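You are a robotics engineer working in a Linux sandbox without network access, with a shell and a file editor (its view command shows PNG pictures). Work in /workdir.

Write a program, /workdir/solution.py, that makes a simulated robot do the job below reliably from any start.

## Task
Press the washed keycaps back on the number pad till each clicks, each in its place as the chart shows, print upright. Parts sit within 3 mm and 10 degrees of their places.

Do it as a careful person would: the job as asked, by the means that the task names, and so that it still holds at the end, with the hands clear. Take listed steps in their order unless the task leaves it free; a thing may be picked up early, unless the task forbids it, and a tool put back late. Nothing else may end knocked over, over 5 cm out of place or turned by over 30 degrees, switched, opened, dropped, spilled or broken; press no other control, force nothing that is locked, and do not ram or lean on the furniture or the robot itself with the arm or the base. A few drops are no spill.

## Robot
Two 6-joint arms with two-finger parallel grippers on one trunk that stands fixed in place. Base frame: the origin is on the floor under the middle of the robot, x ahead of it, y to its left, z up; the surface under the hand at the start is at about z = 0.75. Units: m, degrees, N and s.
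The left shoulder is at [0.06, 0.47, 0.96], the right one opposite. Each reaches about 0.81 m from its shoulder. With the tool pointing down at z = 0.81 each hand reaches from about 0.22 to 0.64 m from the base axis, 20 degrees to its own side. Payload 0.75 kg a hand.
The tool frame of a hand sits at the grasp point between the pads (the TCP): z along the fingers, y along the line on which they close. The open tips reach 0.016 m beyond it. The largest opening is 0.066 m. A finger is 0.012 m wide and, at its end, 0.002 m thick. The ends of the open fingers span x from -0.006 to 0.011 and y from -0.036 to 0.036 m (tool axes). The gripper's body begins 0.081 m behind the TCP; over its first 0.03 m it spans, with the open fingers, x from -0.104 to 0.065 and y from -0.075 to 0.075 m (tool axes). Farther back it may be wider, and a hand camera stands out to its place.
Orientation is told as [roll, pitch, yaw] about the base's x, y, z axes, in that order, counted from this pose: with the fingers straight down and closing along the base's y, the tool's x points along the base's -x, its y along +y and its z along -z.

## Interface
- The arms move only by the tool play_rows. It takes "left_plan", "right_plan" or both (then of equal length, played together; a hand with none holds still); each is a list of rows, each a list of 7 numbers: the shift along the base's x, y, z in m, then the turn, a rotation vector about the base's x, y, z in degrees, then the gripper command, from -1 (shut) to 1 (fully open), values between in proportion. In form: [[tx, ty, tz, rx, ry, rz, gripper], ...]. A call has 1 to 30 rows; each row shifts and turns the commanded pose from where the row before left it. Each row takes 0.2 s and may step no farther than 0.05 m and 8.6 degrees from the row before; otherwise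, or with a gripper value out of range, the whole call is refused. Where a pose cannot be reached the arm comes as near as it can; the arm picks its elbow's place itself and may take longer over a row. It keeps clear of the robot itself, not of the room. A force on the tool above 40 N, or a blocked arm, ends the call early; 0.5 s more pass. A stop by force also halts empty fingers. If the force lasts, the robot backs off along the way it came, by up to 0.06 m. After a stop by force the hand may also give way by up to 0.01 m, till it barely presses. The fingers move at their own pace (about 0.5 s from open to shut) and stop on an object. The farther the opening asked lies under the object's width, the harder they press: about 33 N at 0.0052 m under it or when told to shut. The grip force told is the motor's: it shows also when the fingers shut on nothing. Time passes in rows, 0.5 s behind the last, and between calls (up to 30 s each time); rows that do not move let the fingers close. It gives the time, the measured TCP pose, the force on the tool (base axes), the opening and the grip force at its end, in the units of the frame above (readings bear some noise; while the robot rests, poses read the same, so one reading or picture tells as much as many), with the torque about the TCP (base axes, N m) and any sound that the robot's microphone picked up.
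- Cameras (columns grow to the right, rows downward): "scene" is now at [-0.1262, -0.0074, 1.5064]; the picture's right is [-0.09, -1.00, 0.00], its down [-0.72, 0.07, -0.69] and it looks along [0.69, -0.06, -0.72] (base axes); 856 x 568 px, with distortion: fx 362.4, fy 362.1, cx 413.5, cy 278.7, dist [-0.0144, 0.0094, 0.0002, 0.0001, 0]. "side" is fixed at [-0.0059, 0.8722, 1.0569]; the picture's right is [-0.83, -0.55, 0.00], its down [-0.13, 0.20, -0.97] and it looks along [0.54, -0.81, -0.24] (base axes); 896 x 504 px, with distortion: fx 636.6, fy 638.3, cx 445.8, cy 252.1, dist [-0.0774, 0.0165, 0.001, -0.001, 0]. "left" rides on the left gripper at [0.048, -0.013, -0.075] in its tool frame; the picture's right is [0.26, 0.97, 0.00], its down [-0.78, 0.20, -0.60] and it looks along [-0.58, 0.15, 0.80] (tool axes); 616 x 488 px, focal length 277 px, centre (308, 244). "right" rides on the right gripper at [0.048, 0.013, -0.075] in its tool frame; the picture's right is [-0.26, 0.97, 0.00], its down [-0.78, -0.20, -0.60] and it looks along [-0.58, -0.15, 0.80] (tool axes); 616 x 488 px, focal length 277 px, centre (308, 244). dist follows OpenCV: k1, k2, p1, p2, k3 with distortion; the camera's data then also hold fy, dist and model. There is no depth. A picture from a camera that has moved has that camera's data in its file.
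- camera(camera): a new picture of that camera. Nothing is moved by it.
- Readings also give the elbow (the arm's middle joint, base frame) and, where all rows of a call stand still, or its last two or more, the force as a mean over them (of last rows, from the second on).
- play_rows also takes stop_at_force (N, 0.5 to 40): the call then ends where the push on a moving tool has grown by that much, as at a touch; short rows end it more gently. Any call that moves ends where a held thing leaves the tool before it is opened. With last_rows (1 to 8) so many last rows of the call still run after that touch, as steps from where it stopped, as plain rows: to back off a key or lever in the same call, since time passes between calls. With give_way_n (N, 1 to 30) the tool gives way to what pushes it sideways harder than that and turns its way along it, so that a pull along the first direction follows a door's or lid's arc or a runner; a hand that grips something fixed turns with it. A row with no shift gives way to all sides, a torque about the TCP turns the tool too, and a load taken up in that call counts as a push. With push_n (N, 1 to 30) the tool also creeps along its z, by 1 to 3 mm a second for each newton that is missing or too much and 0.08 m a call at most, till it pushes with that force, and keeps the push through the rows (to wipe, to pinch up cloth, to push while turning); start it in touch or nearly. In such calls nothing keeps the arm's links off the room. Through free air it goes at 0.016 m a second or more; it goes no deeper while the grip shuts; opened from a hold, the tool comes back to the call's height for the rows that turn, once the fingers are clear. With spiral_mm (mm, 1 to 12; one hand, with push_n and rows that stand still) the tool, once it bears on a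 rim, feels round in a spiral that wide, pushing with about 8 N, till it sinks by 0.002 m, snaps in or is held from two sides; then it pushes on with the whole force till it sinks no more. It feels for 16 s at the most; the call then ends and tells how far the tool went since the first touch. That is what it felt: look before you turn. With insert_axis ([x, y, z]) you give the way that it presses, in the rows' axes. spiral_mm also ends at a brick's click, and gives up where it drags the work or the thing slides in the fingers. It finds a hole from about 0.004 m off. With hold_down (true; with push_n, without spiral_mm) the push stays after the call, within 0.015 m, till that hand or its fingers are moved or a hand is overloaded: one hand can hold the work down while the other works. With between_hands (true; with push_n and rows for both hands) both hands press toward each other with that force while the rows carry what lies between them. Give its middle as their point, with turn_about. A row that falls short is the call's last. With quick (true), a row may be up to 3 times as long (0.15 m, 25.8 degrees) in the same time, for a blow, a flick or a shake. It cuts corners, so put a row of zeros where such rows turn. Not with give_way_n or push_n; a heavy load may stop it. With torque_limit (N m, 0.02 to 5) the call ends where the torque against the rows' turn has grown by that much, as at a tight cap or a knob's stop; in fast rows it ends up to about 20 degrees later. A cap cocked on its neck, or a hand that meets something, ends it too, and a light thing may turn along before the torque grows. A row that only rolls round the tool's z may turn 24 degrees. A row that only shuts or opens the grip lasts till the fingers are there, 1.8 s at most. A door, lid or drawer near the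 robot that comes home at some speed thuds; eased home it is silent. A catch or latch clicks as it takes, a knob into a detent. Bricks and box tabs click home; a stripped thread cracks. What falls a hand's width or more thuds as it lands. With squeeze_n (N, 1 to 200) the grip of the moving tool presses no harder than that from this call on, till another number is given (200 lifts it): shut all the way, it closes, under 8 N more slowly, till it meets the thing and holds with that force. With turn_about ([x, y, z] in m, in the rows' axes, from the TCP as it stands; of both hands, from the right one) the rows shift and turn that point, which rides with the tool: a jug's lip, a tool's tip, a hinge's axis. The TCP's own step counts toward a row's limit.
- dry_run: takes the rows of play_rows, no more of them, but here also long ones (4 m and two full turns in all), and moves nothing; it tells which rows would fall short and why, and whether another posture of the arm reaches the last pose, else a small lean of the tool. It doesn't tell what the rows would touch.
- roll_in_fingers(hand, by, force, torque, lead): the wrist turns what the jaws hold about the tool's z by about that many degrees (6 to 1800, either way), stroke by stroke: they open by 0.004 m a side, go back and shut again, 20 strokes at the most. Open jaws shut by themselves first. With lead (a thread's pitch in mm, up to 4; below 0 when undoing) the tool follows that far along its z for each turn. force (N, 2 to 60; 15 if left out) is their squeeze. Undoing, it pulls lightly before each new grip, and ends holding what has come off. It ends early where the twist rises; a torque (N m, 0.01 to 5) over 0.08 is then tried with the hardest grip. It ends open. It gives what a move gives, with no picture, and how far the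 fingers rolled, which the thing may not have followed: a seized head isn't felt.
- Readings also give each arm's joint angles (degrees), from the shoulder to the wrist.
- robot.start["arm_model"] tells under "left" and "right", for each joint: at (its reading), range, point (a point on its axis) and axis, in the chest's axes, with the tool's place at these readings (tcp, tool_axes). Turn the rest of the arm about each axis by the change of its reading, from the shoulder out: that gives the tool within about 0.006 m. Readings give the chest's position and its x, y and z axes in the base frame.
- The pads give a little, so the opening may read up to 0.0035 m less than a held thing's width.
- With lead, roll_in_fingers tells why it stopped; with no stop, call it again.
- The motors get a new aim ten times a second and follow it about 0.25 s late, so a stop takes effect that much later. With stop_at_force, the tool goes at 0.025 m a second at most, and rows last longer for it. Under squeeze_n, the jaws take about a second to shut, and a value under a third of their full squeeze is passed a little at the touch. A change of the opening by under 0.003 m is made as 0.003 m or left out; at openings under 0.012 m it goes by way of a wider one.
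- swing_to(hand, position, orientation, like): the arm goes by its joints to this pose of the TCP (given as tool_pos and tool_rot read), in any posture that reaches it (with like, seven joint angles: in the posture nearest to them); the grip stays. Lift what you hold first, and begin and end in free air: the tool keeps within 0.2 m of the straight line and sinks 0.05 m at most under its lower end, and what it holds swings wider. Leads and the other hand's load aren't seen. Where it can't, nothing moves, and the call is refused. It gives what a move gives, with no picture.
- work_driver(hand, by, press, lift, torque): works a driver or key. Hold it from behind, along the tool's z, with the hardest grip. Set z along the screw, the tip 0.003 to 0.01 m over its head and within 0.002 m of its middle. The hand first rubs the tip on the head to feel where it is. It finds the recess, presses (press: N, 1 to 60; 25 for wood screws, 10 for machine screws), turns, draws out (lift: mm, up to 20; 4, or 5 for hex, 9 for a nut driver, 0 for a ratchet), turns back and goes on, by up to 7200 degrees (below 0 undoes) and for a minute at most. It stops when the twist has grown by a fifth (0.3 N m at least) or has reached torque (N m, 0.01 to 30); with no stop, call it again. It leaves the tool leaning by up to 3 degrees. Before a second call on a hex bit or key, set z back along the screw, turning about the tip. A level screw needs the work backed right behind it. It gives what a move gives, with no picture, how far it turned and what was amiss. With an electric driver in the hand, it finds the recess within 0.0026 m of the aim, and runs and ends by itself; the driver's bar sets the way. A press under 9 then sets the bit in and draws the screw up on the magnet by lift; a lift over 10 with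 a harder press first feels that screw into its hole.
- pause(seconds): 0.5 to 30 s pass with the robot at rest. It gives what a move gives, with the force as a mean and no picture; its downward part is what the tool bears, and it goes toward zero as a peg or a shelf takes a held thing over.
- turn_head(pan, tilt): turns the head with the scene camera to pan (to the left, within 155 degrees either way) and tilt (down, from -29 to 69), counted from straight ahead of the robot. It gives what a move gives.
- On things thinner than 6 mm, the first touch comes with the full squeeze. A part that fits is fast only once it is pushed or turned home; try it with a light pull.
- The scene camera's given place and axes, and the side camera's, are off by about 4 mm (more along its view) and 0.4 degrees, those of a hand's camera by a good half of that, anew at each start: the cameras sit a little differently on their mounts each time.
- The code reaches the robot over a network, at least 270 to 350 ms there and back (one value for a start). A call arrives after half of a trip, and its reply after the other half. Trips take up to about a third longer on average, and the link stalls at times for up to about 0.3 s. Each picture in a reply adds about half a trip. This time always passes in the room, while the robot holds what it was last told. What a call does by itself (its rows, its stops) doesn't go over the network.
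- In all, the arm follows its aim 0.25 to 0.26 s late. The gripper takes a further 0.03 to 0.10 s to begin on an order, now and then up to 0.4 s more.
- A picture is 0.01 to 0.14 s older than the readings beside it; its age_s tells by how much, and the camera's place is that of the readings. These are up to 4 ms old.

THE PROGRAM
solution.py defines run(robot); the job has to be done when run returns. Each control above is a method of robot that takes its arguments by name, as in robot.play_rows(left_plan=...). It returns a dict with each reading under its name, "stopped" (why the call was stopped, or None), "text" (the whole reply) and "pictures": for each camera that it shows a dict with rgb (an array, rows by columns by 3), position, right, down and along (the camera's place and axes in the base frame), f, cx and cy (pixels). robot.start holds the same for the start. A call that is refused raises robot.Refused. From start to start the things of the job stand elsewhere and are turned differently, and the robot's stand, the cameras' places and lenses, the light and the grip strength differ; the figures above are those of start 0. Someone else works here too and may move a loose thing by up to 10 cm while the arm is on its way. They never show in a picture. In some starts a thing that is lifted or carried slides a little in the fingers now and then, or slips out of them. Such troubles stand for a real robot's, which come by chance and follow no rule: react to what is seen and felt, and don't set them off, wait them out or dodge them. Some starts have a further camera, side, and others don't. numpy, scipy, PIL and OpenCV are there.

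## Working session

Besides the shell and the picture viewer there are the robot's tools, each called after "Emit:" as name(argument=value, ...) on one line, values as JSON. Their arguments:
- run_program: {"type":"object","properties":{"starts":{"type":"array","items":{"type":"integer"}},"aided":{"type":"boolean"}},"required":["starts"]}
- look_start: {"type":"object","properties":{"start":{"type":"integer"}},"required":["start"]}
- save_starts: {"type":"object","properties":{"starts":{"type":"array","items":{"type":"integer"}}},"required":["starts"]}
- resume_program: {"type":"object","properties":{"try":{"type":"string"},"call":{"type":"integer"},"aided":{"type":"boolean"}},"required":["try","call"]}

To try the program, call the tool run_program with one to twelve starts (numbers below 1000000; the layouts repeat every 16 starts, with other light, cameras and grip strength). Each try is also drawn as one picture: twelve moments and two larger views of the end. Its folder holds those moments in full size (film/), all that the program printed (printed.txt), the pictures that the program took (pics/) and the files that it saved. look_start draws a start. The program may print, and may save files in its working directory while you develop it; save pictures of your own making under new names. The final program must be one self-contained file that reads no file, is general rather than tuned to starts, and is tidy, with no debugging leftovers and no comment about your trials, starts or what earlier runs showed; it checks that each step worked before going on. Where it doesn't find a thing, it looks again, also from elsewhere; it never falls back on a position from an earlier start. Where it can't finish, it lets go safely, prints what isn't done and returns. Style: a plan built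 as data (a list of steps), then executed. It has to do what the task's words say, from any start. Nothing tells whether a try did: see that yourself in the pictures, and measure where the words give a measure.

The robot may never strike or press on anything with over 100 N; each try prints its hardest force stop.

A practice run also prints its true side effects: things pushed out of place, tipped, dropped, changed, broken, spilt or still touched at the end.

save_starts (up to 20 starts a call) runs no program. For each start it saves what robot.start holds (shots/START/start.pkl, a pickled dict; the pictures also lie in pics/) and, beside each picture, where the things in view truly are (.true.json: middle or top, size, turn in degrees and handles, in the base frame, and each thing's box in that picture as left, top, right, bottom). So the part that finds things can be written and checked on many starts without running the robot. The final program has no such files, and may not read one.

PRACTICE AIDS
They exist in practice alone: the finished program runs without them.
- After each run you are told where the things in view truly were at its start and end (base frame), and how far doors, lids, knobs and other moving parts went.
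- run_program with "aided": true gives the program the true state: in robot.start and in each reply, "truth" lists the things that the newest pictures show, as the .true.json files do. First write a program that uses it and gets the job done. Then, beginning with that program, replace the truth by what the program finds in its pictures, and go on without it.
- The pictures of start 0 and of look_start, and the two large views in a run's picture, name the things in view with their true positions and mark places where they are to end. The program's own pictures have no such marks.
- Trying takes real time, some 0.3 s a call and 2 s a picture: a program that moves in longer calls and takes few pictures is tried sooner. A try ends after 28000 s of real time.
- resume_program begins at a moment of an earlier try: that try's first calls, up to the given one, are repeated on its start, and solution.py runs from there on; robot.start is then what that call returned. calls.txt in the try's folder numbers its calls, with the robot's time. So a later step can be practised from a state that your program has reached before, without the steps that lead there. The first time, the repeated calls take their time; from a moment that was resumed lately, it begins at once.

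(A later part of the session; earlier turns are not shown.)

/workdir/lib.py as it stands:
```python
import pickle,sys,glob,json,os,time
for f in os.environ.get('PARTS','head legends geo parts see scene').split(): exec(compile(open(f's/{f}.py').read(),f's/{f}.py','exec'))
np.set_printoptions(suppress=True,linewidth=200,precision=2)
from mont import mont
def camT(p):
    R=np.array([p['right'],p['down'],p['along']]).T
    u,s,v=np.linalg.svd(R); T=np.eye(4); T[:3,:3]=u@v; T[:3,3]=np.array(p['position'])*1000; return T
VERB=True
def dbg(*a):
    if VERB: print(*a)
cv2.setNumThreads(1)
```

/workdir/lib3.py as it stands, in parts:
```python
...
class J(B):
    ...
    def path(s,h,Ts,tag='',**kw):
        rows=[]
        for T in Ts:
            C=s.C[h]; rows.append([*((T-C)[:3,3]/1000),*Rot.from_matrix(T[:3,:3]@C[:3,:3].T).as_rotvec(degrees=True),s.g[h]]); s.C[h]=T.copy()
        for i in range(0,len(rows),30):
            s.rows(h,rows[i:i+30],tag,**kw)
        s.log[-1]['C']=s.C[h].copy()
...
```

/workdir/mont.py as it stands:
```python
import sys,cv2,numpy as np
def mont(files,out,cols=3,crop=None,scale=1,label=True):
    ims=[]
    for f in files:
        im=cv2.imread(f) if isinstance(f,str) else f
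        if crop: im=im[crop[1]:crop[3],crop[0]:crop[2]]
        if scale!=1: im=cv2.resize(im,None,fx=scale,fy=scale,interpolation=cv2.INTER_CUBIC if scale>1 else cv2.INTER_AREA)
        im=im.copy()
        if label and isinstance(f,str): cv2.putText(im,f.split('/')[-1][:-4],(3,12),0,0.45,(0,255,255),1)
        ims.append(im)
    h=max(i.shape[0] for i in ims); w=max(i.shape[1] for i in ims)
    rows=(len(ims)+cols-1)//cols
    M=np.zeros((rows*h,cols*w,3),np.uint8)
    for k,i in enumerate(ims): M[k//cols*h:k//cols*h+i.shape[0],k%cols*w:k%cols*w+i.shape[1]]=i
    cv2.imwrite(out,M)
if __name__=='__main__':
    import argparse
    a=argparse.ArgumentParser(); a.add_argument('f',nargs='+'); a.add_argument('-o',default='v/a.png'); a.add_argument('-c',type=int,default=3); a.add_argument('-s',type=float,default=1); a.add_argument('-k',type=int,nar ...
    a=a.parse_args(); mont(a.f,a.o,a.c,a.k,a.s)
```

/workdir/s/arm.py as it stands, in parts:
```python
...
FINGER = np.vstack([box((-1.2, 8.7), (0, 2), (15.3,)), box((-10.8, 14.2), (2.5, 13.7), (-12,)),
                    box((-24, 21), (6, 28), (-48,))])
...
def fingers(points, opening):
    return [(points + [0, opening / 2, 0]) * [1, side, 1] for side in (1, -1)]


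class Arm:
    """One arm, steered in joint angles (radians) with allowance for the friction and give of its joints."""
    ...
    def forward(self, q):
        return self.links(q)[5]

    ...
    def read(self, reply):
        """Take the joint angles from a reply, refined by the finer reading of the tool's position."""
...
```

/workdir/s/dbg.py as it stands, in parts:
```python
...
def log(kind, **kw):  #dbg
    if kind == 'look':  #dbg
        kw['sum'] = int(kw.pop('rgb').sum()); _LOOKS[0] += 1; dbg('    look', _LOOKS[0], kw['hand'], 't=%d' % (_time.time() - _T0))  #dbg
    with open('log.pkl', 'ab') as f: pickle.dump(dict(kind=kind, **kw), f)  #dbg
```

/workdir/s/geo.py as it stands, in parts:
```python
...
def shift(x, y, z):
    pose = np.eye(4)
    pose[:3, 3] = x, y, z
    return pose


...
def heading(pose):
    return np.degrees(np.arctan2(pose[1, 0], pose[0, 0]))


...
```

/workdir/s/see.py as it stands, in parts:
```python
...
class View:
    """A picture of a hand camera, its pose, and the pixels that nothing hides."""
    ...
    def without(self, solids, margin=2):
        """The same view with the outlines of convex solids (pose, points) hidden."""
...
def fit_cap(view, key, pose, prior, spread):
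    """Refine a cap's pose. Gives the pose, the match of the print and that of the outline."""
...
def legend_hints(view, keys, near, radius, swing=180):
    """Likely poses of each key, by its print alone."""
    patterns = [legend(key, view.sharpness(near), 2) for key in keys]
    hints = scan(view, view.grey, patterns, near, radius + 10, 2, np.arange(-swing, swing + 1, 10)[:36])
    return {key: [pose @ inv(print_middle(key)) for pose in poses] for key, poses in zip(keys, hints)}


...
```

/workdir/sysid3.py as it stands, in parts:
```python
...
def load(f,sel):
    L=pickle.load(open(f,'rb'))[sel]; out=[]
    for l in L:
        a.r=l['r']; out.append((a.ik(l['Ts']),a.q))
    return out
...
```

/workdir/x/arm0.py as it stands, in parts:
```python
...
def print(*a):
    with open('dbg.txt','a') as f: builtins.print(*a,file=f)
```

Emit:
run_program(starts=[0,19,39])

```text
start 0: the program crashed; ended at 235 s after 93 calls; force stops 0; side effects: none; picture: runs/019_start0/film.png
truly, at the start (base frame, m): number pad middle [0.454, 0.139, 0.758], turned -14.0 degrees; lock keycap middle [0.465, 0.353, 0.76], turned -102.0 degrees; slash keycap middle [0.386, -0.116, 0.76], turned -88.0 degrees; star keycap middle [0.523, 0.482, 0.76], turned -101.0 degrees; minus keycap middle [0.445, -0.112, 0.76], turned -17.0 degrees; seven keycap middle [0.386, -0.179, 0.76], turned -97.0 degrees; eight keycap middle [0.506, -0.235, 0.76], turned -77.0 degrees; nine keycap middle [0.404, 0.414, 0.76], turned 168.0 degrees; plus keycap middle [0.522, 0.411, 0.76], turned -104.0 degrees; four keycap middle [0.443, -0.175, 0.76], turned -86.0 degrees; five keycap middle [0.468, 0.484, 0.76], turned -96.0 degrees; six keycap middle [0.448, -0.238, 0.76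], turned 4.0 degrees; one keycap middle [0.5, -0.172, 0.76], turned -65.0 degrees; two keycap middle [0.408, 0.481, 0.76], turned -68.0 degrees; three keycap middle [0.467, 0.417, 0.76], turned -177.0 degrees; enter keycap middle [0.523, 0.351, 0.76], turned -75.0 degrees
truly, at the end (base frame, m): number pad middle [0.454, 0.139, 0.758], turned -14.0 degrees; lock keycap middle [0.465, 0.353, 0.76], turned -102.0 degrees; slash keycap middle [0.386, -0.116, 0.76], turned -88.0 degrees; star keycap middle [0.523, 0.482, 0.76], turned -101.0 degrees; minus keycap middle [0.445, -0.112, 0.76], turned -17.0 degrees; seven keycap middle [0.386, -0.179, 0.76], turned -97.0 degrees; eight keycap middle [0.506, -0.235, 0.76], turned -77.0 degrees; nine keycap middle [0.404, 0.414, 0.76], turned 168.0 degrees; plus keycap middle [0.522, 0.411, 0.76], turned -104.0 degrees; four keycap middle [0.443, -0.175, 0.76], turned -86.0 degrees; five keycap middle [0.468, 0.484, 0.76], turned -96.0 degrees; six keycap middle [0.448, -0.238, 0.76], turned 4.0 degrees; one keycap middle [0.5, -0.172, 0.76], turned -65.0 degrees; two keycap middle [0.408, 0.481, 0.76], turned -68.0 degrees; three keycap middle [0.467, 0.417, 0.76], turned -177.0 degrees; enter keycap middle [0.523, 0.351, 0.76], turned -75.0 degrees
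Traceback (most recent call last):
  File "solution.py", line 774, in run
    a.go(shift(0,0,35)@T); a.go(T); a.nudge(shift(*rng.uniform(-2,2,2),-10)@a.pose,TIP); a.nudge(shift(*rng.uniform(-1,1,2),rng.choice([0,-1,-3]))@a.pose,TIP)
    ~~~~^^^^^^^^^^^^^^^^^
  File "solution.py", line 690, in go
    self.move(self.inverse(pose), pace)
    ~~~~~~~~~^^^^^^^^^^^^^^^^^^^^^^^^^^
  File "solution.py", line 670, in move
    raise Trouble(f'a pose is out of the {self.hand} arm\'s reach')
<run_path>.Trouble: a pose is out of the left arm's reach

start 19: the program crashed; ended at 239 s after 93 calls; force stops 0; side effects: none; picture: runs/019_start19/film.png
truly, at the start (base frame, m): number pad middle [0.567, 0.15, 0.758], turned -53.0 degrees; lock keycap middle [0.558, 0.358, 0.76], turned -101.0 degrees; slash keycap middle [0.516, -0.132, 0.76], turned -96.0 degrees; star keycap middle [0.613, 0.487, 0.76], turned -100.0 degrees; minus keycap middle [0.575, -0.136, 0.76], turned -25.0 degrees; seven keycap middle [0.507, -0.194, 0.76], turned -105.0 degrees; eight keycap middle [0.618, -0.267, 0.76], turned -85.0 degrees; nine keycap middle [0.495, 0.418, 0.76], turned 169.0 degrees; plus keycap middle [0.613, 0.416, 0.76], turned -103.0 degrees; four keycap middle [0.564, -0.198, 0.76], turned -94.0 degrees; five keycap middle [0.557, 0.489, 0.76], turned -95.0 degrees; six keycap middle [0.561, -0.261, 0.76], turned -4.0 degrees; one keycap middle [0.621, -0.203, 0.76], turned -73.0 degrees; two keycap middle [0.498, 0.484, 0.76], turned -67.0 degrees; three keycap middle [0.558, 0.422, 0.76], turned -176.0 degrees; enter keycap middle [0.616, 0.357, 0.76], turned -74.0 degrees
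truly, at the end (base frame, m): number pad middle [0.567, 0.15, 0.758], turned -53.0 degrees; lock keycap middle [0.558, 0.358, 0.76], turned -101.0 degrees; slash keycap middle [0.516, -0.132, 0.76], turned -96.0 degrees; star keycap middle [0.613, 0.487, 0.76], turned -100.0 degrees; minus keycap middle [0.575, -0.136, 0.76], turned -25.0 degrees; seven keycap middle [0.507, -0.194, 0.76], turned -105.0 degrees; eight keycap middle [0.618, -0.267, 0.76], turned -85.0 degrees; nine keycap middle [0.495, 0.418, 0.76], turned 169.0 degrees; plus keycap middle [0.613, 0.416, 0.76], turned -103.0 degrees; four keycap middle [0.564, -0.198, 0.76], turned -94.0 degrees; five keycap middle [0.557, 0.489, 0.76], turned -95.0 degrees; six keycap middle [0.561, -0.261, 0.76], turned -4.0 degrees; one keycap middle [0.621, -0.203, 0.76], turned -73.0 degrees; two keycap middle [0.498, 0.484, 0.76], turned -67.0 degrees; three keycap middle [0.558, 0.422, 0.76], turned -176.0 degrees; enter keycap middle [0.616, 0.357, 0.76], turned -74.0 degrees
Traceback (most recent call last):
  File "solution.py", line 774, in run
    a.go(shift(0,0,35)@T); a.go(T); a.nudge(shift(*rng.uniform(-2,2,2),-10)@a.pose,TIP); a.nudge(shift(*rng.uniform(-1,1,2),rng.choice([0,-1,-3]))@a.pose,TIP)
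    ~~~~^^^^^^^^^^^^^^^^^
  File "solution.py", line 690, in go
    self.move(self.inverse(pose), pace)
    ~~~~~~~~~^^^^^^^^^^^^^^^^^^^^^^^^^^
  File "solution.py", line 670, in move
    raise Trouble(f'a pose is out of the {self.hand} arm\'s reach')
<run_path>.Trouble: a pose is out of the left arm's reach

start 39: the program crashed; ended at 229 s after 93 calls; force stops 0; side effects: none; picture: runs/019_start39/film.png
truly, at the start (base frame, m): number pad middle [0.544, 0.131, 0.758], turned 171.0 degrees; lock keycap middle [0.551, 0.345, 0.76], turned -96.0 degrees; slash keycap middle [0.501, -0.132, 0.76], turned -85.0 degrees; star keycap middle [0.596, 0.478, 0.76], turned -95.0 degrees; minus keycap middle [0.56, -0.125, 0.76], turned -14.0 degrees; seven keycap middle [0.505, -0.195, 0.76], turned -94.0 degrees; eight keycap middle [0.628, -0.245, 0.76], turned -74.0 degrees; nine keycap middle [0.483, 0.399, 0.76], turned 174.0 degrees; plus keycap middle [0.602, 0.407, 0.76], turned -98.0 degrees; four keycap middle [0.561, -0.188, 0.76], turned -83.0 degrees; five keycap middle [0.54, 0.475, 0.76], turned -90.0 degrees; six keycap middle [0.57, -0.25, 0.76], turned 7.0 degrees; one keycap middle [0.618, -0.182, 0.76], turned -62.0 degrees; two keycap middle [0.481, 0.466, 0.76], turned -62.0 degrees; three keycap middle [0.546, 0.408, 0.76], turned -171.0 degrees; enter keycap middle [0.609, 0.348, 0.76], turned -69.0 degrees
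truly, at the end (base frame, m): number pad middle [0.544, 0.131, 0.758], turned 171.0 degrees; lock keycap middle [0.551, 0.345, 0.76], turned -96.0 degrees; slash keycap middle [0.501, -0.132, 0.76], turned -85.0 degrees; star keycap middle [0.596, 0.478, 0.76], turned -95.0 degrees; minus keycap middle [0.56, -0.125, 0.76], turned -14.0 degrees; seven keycap middle [0.505, -0.195, 0.76], turned -94.0 degrees; eight keycap middle [0.628, -0.245, 0.76], turned -74.0 degrees; nine keycap middle [0.483, 0.399, 0.76], turned 174.0 degrees; plus keycap middle [0.602, 0.407, 0.76], turned -98.0 degrees; four keycap middle [0.561, -0.188, 0.76], turned -83.0 degrees; five keycap middle [0.54, 0.475, 0.76], turned -90.0 degrees; six keycap middle [0.57, -0.25, 0.76], turned 7.0 degrees; one keycap middle [0.618, -0.182, 0.76], turned -62.0 degrees; two keycap middle [0.481, 0.466, 0.76], turned -62.0 degrees; three keycap middle [0.546, 0.408, 0.76], turned -171.0 degrees; enter keycap middle [0.609, 0.348, 0.76], turned -69.0 degrees
Traceback (most recent call last):
  File "solution.py", line 774, in run
    a.go(shift(0,0,35)@T); a.go(T); a.nudge(shift(*rng.uniform(-2,2,2),-10)@a.pose,TIP); a.nudge(shift(*rng.uniform(-1,1,2),rng.choice([0,-1,-3]))@a.pose,TIP)
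    ~~~~^^^^^^^^^^^^^^^^^
  File "solution.py", line 690, in go
    self.move(self.inverse(pose), pace)
    ~~~~~~~~~^^^^^^^^^^^^^^^^^^^^^^^^^^
  File "solution.py", line 670, in move
    raise Trouble(f'a pose is out of the {self.hand} arm\'s reach')
<run_path>.Trouble: a pose is out of the left arm's reach
```

```bash
cd /workdir; for s in 0 19 39; do ls -la --time-style=full-iso runs/019_start$s/dbg.txt | cut -c30-; grep -v NOTE runs/019_start$s/dbg.txt | cut -c1-150 | tail -n +4; done | head -90; grep -h NOTE runs/019_start0/dbg.txt | sort | uniq -c | head -5
cat >> lib.py <<'E'
def logs(run):
    L=[]
    with open(f'runs/{run}/log.pkl','rb') as f:
        while 1:
            try: L.append(pickle.load(f))
            except EOFError: break
    looks=[e for e in L if e['kind']=='look']; files=sorted([f for f in glob.glob(f'runs/{run}/pics/*.png') if 'left' in f or 'right' in f],key=lambda f:int(os.path.basename(f).split('_')[0])); files=[f for f in files if not os.path.basename(f).startswith('000')]
    for e,f in zip(looks,files[-len(looks):] if len(files)>=len(looks) else files): e['file']=f
    return L
def view_of(e):
    rgb=cv2.imread(e['file'])[...,::-1]; assert int(rgb.sum())==e['sum']
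    return View(rgb,e['pose']@e['mount']).without([(e['pose'],f) for f in fingers(FINGER,e['opening'])],3)
def mkarm(h):
    class R: start=pickle.load(open('shots/0/start.pkl','rb'))
    return Arm(R,h)
E
sed -i "s/'head legends geo parts see scene'/'head legends geo parts see scene arm'/" lib.py
cat > a1.py <<'E'
exec(open('lib.py').read()); a=mkarm('left')
for s in(0,19,39):
    M=[e for e in logs(f'019_start{s}') if e['kind']=='move'][5:]
    for kind in range(4):
        for j in (1,2,3):
            E=[e for i,e in enumerate(M[:48]) if i%4==j and (i//4)%4==kind]
            d=np.array([(a.forward(e['end'])-a.forward(e['goal']))[:3,3] for e in E]); q=np.degrees([e['end']-e['goal'] for e in E])
            print(s,E[0]['rock'],E[0]['hold'],j,'mean',d.mean(0),'sd',d.std(0),'q',q.mean(0),q.std(0))
E
python3 a1.py
```

```text
 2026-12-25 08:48:43.848000510 +0000 runs/019_start0/dbg.txt
       [360., 540.]], dtype=float32), array([[ 333.51,  -63.91],
       [ 341.85, -301.62],
       [ 565.01, -293.79],
       [ 556.67,  -56.08]], dtype=float32)] [469.53 141.89]
    look 1 left t=14
   mount left [-0.02  0.04  0.34  0.08 -2.39 -0.69] 0.1 0.99
    look 2 left t=18
   mount left [-0.01  0.02  0.34  0.08 -2.39 -0.68] 0.1 1.0
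    look 3 left t=26
   mount left [-0.03  0.02  0.29  0.08 -2.42 -0.68] 0.09 1.0
    look 4 left t=30
   mount left [-0.01  0.03  0.34  0.07 -2.39 -0.66] 0.09 0.96
      found two match 0.95 share 0.98 sharp 2.0 [ -0.45   0.93 -69.24 407.39 479.41 766.9 ]
      found plus match 0.94 share 0.96 sharp 1.4 [  -0.16   -0.34 -105.31  522.3   406.5   764.14]
      found three match 0.93 share 1.00 sharp 1.7 [  -1.92   -0.84 -177.72  466.16  414.08  766.11]
      found nine match 0.95 share 0.92 sharp 2.3 [  1.73   1.95 167.33 401.91 412.78 767.62]
      found star match 0.94 share 0.87 sharp 1.3 [   0.26   -1.82 -102.94  524.77  478.79  763.32]
    look 5 left t=56
   mount left [-0.04  0.04  0.32  0.07 -2.4  -0.62] 0.13 0.97
      found star match 0.96 share 0.98 sharp 1.6 [  -1.55   -1.38 -102.25  524.37  476.79  765.44]
      found two match 0.95 share 1.00 sharp 1.9 [ -0.98   0.36 -69.55 407.84 478.01 767.93]
      found plus match 0.96 share 0.95 sharp 1.7 [  -1.76   -1.88 -105.41  521.98  405.06  767.25]
      found nine match 0.93 share 1.00 sharp 2.0 [  0.55   3.05 167.76 402.45 411.32 770.23]
      found three match 0.91 share 0.94 sharp 1.9 [  -2.03   -2.81 -177.66  466.54  412.62  768.5 ]
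 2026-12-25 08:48:44.286587484 +0000 runs/019_start19/dbg.txt
       [673.79, 547.19]], dtype=float32), array([[ 451.58, -306.54],
       [ 670.28, -330.39],
       [ 695.99,  -94.76],
       [ 477.28,  -70.9 ]], dtype=float32)] [590.4  156.26]
    look 1 left t=15
   mount left [ 0.09  0.12  0.08  1.34  1.12 -2.23] 0.08 0.93
    look 2 left t=19
   mount left [ 0.08  0.16  0.06  1.34  1.12 -2.23] 0.09 0.94
    look 3 left t=27
   mount left [-0.04  0.14 -0.01  1.31  1.04 -2.26] 0.09 1.0
    look 4 left t=32
   mount left [ 0.02  0.07  0.02  1.33  1.08 -2.13] 0.08 0.94
      found nine match 0.95 share 1.00 sharp 2.4 [ -0.21  -3.47 167.41 492.84 422.29 768.6 ]
      found two match 0.95 share 0.98 sharp 2.2 [  3.6    2.09 -68.82 498.01 488.43 771.5 ]
      found three match 0.95 share 0.98 sharp 1.8 [   0.59    5.45 -177.17  556.65  423.88  768.37]
      found star match 0.94 share 0.85 sharp 1.4 [   6.42    0.43 -101.86  615.76  489.01  769.67]
      found plus match 0.92 share 0.84 sharp 1.5 [   4.43    1.05 -105.09  614.13  416.72  765.43]
    look 5 left t=56
   mount left [-0.05  0.1  -0.01  1.31  1.07 -1.99] 0.07 0.99
      found two match 0.96 share 1.00 sharp 1.9 [  5.28   2.2  -68.65 497.37 490.04 770.85]
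      found nine match 0.96 share 0.97 sharp 2.0 [ -0.43  -5.33 168.34 493.51 423.49 767.04]
      found star match 0.95 share 0.96 sharp 1.7 [   5.02    2.17 -101.21  613.8   491.52  771.19]
      found three match 0.95 share 0.94 sharp 1.9 [   0.81    5.42 -176.34  557.31  426.12  767.62]
      found plus match 0.95 share 0.75 sharp 1.8 [   6.      1.27 -103.96  612.5   419.82  766.92]
 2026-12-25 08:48:43.764749135 +0000 runs/019_start39/dbg.txt
       [ 656.86,  -70.08]], dtype=float32), array([[423.27, 509.62],
       [447.09, 277.34],
       [592.99, 292.31],
       [569.17, 524.58]], dtype=float32)] [558.04 130.19]
    look 1 left t=14
   mount left [ 0.26  0.02 -0.07 -0.41 -0.14 -1.86] 0.08 0.96
    look 2 left t=18
   mount left [ 0.3   0.01 -0.03 -0.4  -0.13 -1.85] 0.09 0.99
    look 3 left t=25
   mount left [ 0.19 -0.04 -0.12 -0.44 -0.2  -1.87] 0.07 1.0
    look 4 left t=30
   mount left [ 0.23 -0.01 -0.07 -0.41 -0.14 -1.7 ] 0.1 0.93
      found nine match 0.96 share 1.00 sharp 1.9 [  0.8    1.6  170.2  482.75 398.46 768.11]
      found three match 0.91 share 0.93 sharp 1.5 [   0.5    -0.36 -174.75  547.45  403.48  766.02]
      found star match 0.93 share 0.85 sharp 1.2 [  4.42  -1.66 -99.81 604.49 472.4  762.8 ]
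      found five match 0.89 share 0.98 sharp 1.4 [  1.59  -2.63 -95.56 544.09 471.1  766.99]
      found plus match 0.90 share 0.88 sharp 1.2 [   0.41   -0.78 -102.46  606.25  399.29  762.84]
      found enter match 0.82 share 1.00 sharp 1.3 [ -1.72   0.7  -72.3  607.11 338.99 765.29]
      found minus match 0.76 share 0.52 sharp 1.9 [-20.08  -4.31  55.23 532.3  349.77 790.85]
    look 5 left t=55
   mount left [ 0.08 -0.03  0.21 -1.25 -0.08 -6.58] 0.62 0.54
      found five match 0.97 share 1.00 sharp 1.6 [ -1.92  -1.89 -92.97 544.26 471.47 766.18]
      found nine match 0.96 share 1.00 sharp 1.9 [  0.21   3.25 170.89 483.33 398.4  769.71]
      found three match 0.95 share 1.00 sharp 1.7 [  -0.41   -3.06 -174.32  547.09  403.75  767.91]
      found star match 0.94 share 0.82 sharp 1.5 [  0.88  -1.42 -98.24 601.52 471.86 763.97]
      found plus match 0.94 share 0.80 sharp 1.6 [   0.51   -3.31 -102.03  604.09  399.88  764.93]
      found enter match 0.86 share 1.00 sharp 1.7 [ -2.1   -1.27 -71.63 607.02 339.86 768.23]
0 (0,) 2 1 mean [0.64 0.39 1.08] sd [0.31 0.37 0.38] q [ 0.1  -0.04 -0.21 -0.04  0.29  0.14] [0.04 0.09 0.05 0.09 0.02 0.09]
0 (0,) 2 2 mean [-0.39  0.05  0.28] sd [0.37 0.47 0.12] q [ 0.   -0.03 -0.02 -0.01  0.16  0.08] [0.03 0.03 0.01 0.2  0.12 0.14]
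0 (0,) 2 3 mean [-0.36 -0.11  0.01] sd [0.4  0.35 0.58] q [ 0.    0.01 -0.02 -0.08  0.14  0.17] [0.01 0.1  0.01 0.11 0.09 0.05]
0 (0.4, 0) 2 1 mean [1.05 0.02 1.1 ] sd [0.19 0.62 0.45] q [ 0.01  0.05 -0.36  0.07  0.41  0.01] [0.12 0.1  0.05 0.05 0.04 0.11]
0 (0.4, 0) 2 2 mean [-0.82 -0.03  0.46] sd [0.58 0.35 0.53] q [-0.   -0.06 -0.03 -0.07  0.31  0.07] [0.01 0.09 0.02 0.09 0.18 0.08]
0 (0.4, 0) 2 3 mean [-0.35 -0.22  0.46] sd [0.15 0.05 0.38] q [-0.01 -0.06 -0.02 -0.09  0.17  0.07] [0.01 0.05 0.02 0.02 0.1  0.09]
0 (-0.4, 0.4, -0.4, 0) 2 1 mean [0.35 0.34 0.84] sd [0.77 0.05 0.35] q [ 0.03 -0.02 -0.19  0.09  0.32  0.12] [0.02 0.13 0.18 0.08 0.08 0.16]
0 (-0.4, 0.4, -0.4, 0) 2 2 mean [-0.61  0.11 -0.06] sd [0.33 0.21 0.33] q [ 0.01  0.03 -0.03 -0.02  0.22  0.1 ] [0.   0.08 0.03 0.09 0.1  0.14]
0 (-0.4, 0.4, -0.4, 0) 2 3 mean [-0.3   0.03  0.05] sd [0.16 0.28 0.74] q [ 0.    0.   -0.02 -0.02  0.13  0.06] [0.02 0.12 0.03 0.07 0.09 0.12]
0 (-0.4, 0.4, -0.4, 0) 4 1 mean [0.1  0.11 0.73] sd [1.07 0.47 0.47] q [ 0.   -0.03 -0.14  0.03  0.27  0.06] [0.04 0.08 0.13 0.12 0.13 0.24]
0 (-0.4, 0.4, -0.4, 0) 4 2 mean [-0.82  0.23 -0.47] sd [0.27 0.51 0.79] q [ 0.04  0.08 -0.02 -0.07  0.23  0.21] [0.04 0.12 0.01 0.11 0.08 0.09]
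0 (-0.4, 0.4, -0.4, 0) 4 3 mean [-0.11 -0.16  0.34] sd [0.37 0.41 0.71] q [ 0.   -0.05 -0.02 -0.06  0.1   0.01] [0.01 0.14 0.04 0.18 0.09 0.25]
19 (0,) 2 1 mean [ 0.51 -0.21  0.16] sd [0.92 0.18 0.26] q [-0.02  0.05 -0.12 -0.    0.05  0.04] [0.02 0.12 0.18 0.01 0.1  0.09]
19 (0,) 2 2 mean [ 0.19 -0.32 -0.24] sd [0.22 0.22 0.27] q [ 0.    0.04  0.   -0.11 -0.1   0.11] [0.   0.05 0.01 0.1  0.02 0.13]
19 (0,) 2 3 mean [-0.12  0.08  0.4 ] sd [0.46 0.3  0.92] q [-0.   -0.06 -0.01  0.02  0.1  -0.09] [0.01 0.16 0.01 0.06 0.08 0.05]
19 (0.4, 0) 2 1 mean [ 0.68 -0.49  0.6 ] sd [0.41 0.17 0.12] q [-0.02  0.01 -0.17 -0.07  0.12  0.12] [0.03 0.04 0.07 0.05 0.13 0.12]
19 (0.4, 0) 2 2 mean [ 0.01  0.17 -0.35] sd [0.08 0.34 0.46] q [ 0.01  0.07 -0.02  0.03  0.01 -0.1 ] [0.03 0.09 0.03 0.14 0.04 0.11]
19 (0.4, 0) 2 3 mean [-0.07  0.06 -0.53] sd [0.38 0.39 0.4 ] q [-0.02  0.09 -0.01  0.08 -0.01 -0.1 ] [0.02 0.07 0.01 0.07 0.1  0.09]
19 (-0.4, 0.4, -0.4, 0) 2 1 mean [0.25 0.05 0.52] sd [0.87 0.69 0.67] q [-0.03 -0.1   0.01  0.11 -0.03 -0.1 ] [0.09 0.11 0.12 0.08 0.08 0.03]
19 (-0.4, 0.4, -0.4, 0) 2 2 mean [ 0.05 -0.22 -0.27] sd [0.47 0.18 0.6 ] q [-0.02  0.06 -0.02 -0.03 -0.02 -0.13] [0.02 0.1  0.01 0.05 0.18 0.17]
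19 (-0.4, 0.4, -0.4, 0) 2 3 mean [ 0.21  0.03 -0.14] sd [0.18 0.3  0.9 ] q [-0.01  0.03 -0.01  0.04 -0.05 -0.14] [0.02 0.17 0.03 0.14 0.09 0.03]
19 (-0.4, 0.4, -0.4, 0) 4 1 mean [ 0.16 -0.49 -0.32] sd [0.67 0.46 0.9 ] q [-0.07  0.12 -0.12  0.    0.09 -0.1 ] [0.05 0.1  0.18 0.01 0.2  0.05]
19 (-0.4, 0.4, -0.4, 0) 4 2 mean [-0.07 -0.47 -0.04] sd [0.45 0.44 0.26] q [ 0.    0.02 -0.01 -0.2   0.01  0.04] [0.01 0.05 0.01 0.17 0.15 0.16]
19 (-0.4, 0.4, -0.4, 0) 4 3 mean [-0.07 -0.1   0.35] sd [0.65 0.36 0.38] q [-0.01 -0.04 -0.03 -0.03  0.11 -0.06] [0.01 0.06 0.03 0.07 0.25 0.12]
39 (0,) 2 1 mean [ 1.03 -0.72 -0.12] sd [0.78 0.61 0.26] q [-0.07  0.22 -0.31 -0.03  0.16  0.12] [0.08 0.11 0.14 0.04 0.15 0.09]
39 (0,) 2 2 mean [-0.49 -0.21 -0.6 ] sd [0.36 0.24 0.88] q [-0.06  0.11 -0.02  0.02  0.1  -0.19] [0.11 0.14 0.01 0.18 0.01 0.24]
39 (0,) 2 3 mean [-0.22 -0.25 -0.4 ] sd [0.36 0.53 0.37] q [-0.06  0.08 -0.02  0.01  0.04 -0.09] [0.06 0.07 0.02 0.13 0.13 0.23]
39 (0.4, 0) 2 1 mean [-0.26  0.05 -0.42] sd [0.66 0.27 0.35] q [-0.01  0.05  0.02  0.03 -0.   -0.  ] [0.01 0.04 0.15 0.04 0.09 0.21]
39 (0.4, 0) 2 2 mean [-0.13 -0.12 -0.86] sd [0.32 0.15 0.45] q [-0.01  0.16 -0.03 -0.03 -0.01 -0.06] [0.01 0.09 0.03 0.11 0.09 0.06]
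39 (0.4, 0) 2 3 mean [-0.4  -0.12 -0.97] sd [0.05 0.03 0.35] q [ 0.    0.16  0.   -0.09 -0.01  0.  ] [0.01 0.06 0.01 0.02 0.04 0.05]
39 (-0.4, 0.4, -0.4, 0) 2 1 mean [ 0.55 -0.59 -0.69] sd [0.89 0.32 0.19] q [-0.05  0.19 -0.11 -0.06 -0.08 -0.06] [0.03 0.13 0.18 0.05 0.14 0.27]
39 (-0.4, 0.4, -0.4, 0) 2 2 mean [-0.37 -0.16 -0.83] sd [0.41 0.2  0.32] q [-0.03  0.13  0.01 -0.02 -0.01  0.  ] [0.07 0.05 0.   0.11 0.11 0.28]
39 (-0.4, 0.4, -0.4, 0) 2 3 mean [-0.05 -0.23 -0.85] sd [0.46 0.39 0.4 ] q [-0.    0.14 -0.   -0.09 -0.09  0.19] [0.   0.07 0.01 0.15 0.1  0.12]
39 (-0.4, 0.4, -0.4, 0) 4 1 mean [ 0.48 -0.24 -0.42] sd [0.19 0.11 0.62] q [ 0.    0.1  -0.06 -0.07 -0.09  0.01] [0.05 0.07 0.06 0.09 0.19 0.31]
39 (-0.4, 0.4, -0.4, 0) 4 2 mean [ 0.24 -0.26 -1.15] sd [0.15 0.24 0.12] q [-0.02  0.2  -0.02 -0.03 -0.17 -0.03] [0.01 0.05 0.04 0.12 0.09 0.12]
39 (-0.4, 0.4, -0.4, 0) 4 3 mean [-0.13  0.13 -0.61] sd [0.44 0.4  0.51] q [ 0.01  0.09  0.01  0.02 -0.04  0.08] [0.03 0.07 0.02 0.08 0.2  0.19]
```

```bash
cd /workdir; cat > t4.py <<'E'
exec(open('lib.py').read()); ims=[]
for s in(0,39):
    E=[e for e in logs(f'019_start{s}') if e['kind']=='look']
    for e in E[3:5]:
        v=view_of(e); ims.append((v.rgb*(.6+.4*v.free[...,None])*1.3).clip(0,255).astype(np.uint8)[...,::-1])
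        for k,H in legend_hints(v,['lock','five','enter'],shift(470 if s==0 else 547,415,766),130).items():
            print(s,k,[ (lambda r:(r[0][:2,3].round().tolist(),round(heading(r[0])),round(r[1],2),round(r[2],2)))(fit_cap(v,k,h,h,(3,3,30,30,30,10))) for h in H[:2]])
mont(ims,'v/a.png',2)
E
OMP_NUM_THREADS=1 python3 t4.py | sed 's/np.float64//g'
```

```text
0 lock [([564.0, 349.0], -86, (0.59), (0.34)), ([360.0, 462.0], -99, (0.3), (0.22))]
0 five [([592.0, 374.0], 174, (0.71), (0.53)), ([439.0, 468.0], -98, 0.0, (0.23))]
0 enter [([373.0, 495.0], 89, (0.51), (0.33)), ([612.0, 363.0], 12, (0.62), (0.45))]
0 lock [([568.0, 365.0], -75, (0.45), (0.39)), ([363.0, 425.0], -102, (0.28), (0.33))]
0 five [([587.0, 373.0], -180, (0.7), (0.47)), ([508.0, 463.0], -113, (0.63), (0.33))]
0 enter [([598.0, 359.0], 100, (0.62), (0.33)), ([599.0, 368.0], 87, (0.6), (0.44))]
39 lock [([547.0, 343.0], -106, (0.49), (0.24)), ([484.0, 449.0], 17, (0.54), (0.43))]
39 five [([544.0, 471.0], -96, (0.89), (0.98)), ([484.0, 399.0], 170, (0.68), (1.0))]
39 enter [([447.0, 465.0], 99, (0.6), (0.34)), ([447.0, 475.0], 95, (0.62), (0.37))]
39 lock [([542.0, 352.0], 169, (0.51), (0.32)), ([547.0, 402.0], -79, (0.45), (0.47))]
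39 five [([544.0, 471.0], -93, (0.97), (1.0)), ([484.0, 399.0], 171, (0.7), (0.78))]
39 enter [([607.0, 340.0], -72, (0.86), (1.0)), ([452.0, 483.0], 97, (0.61), (0.45))]
```

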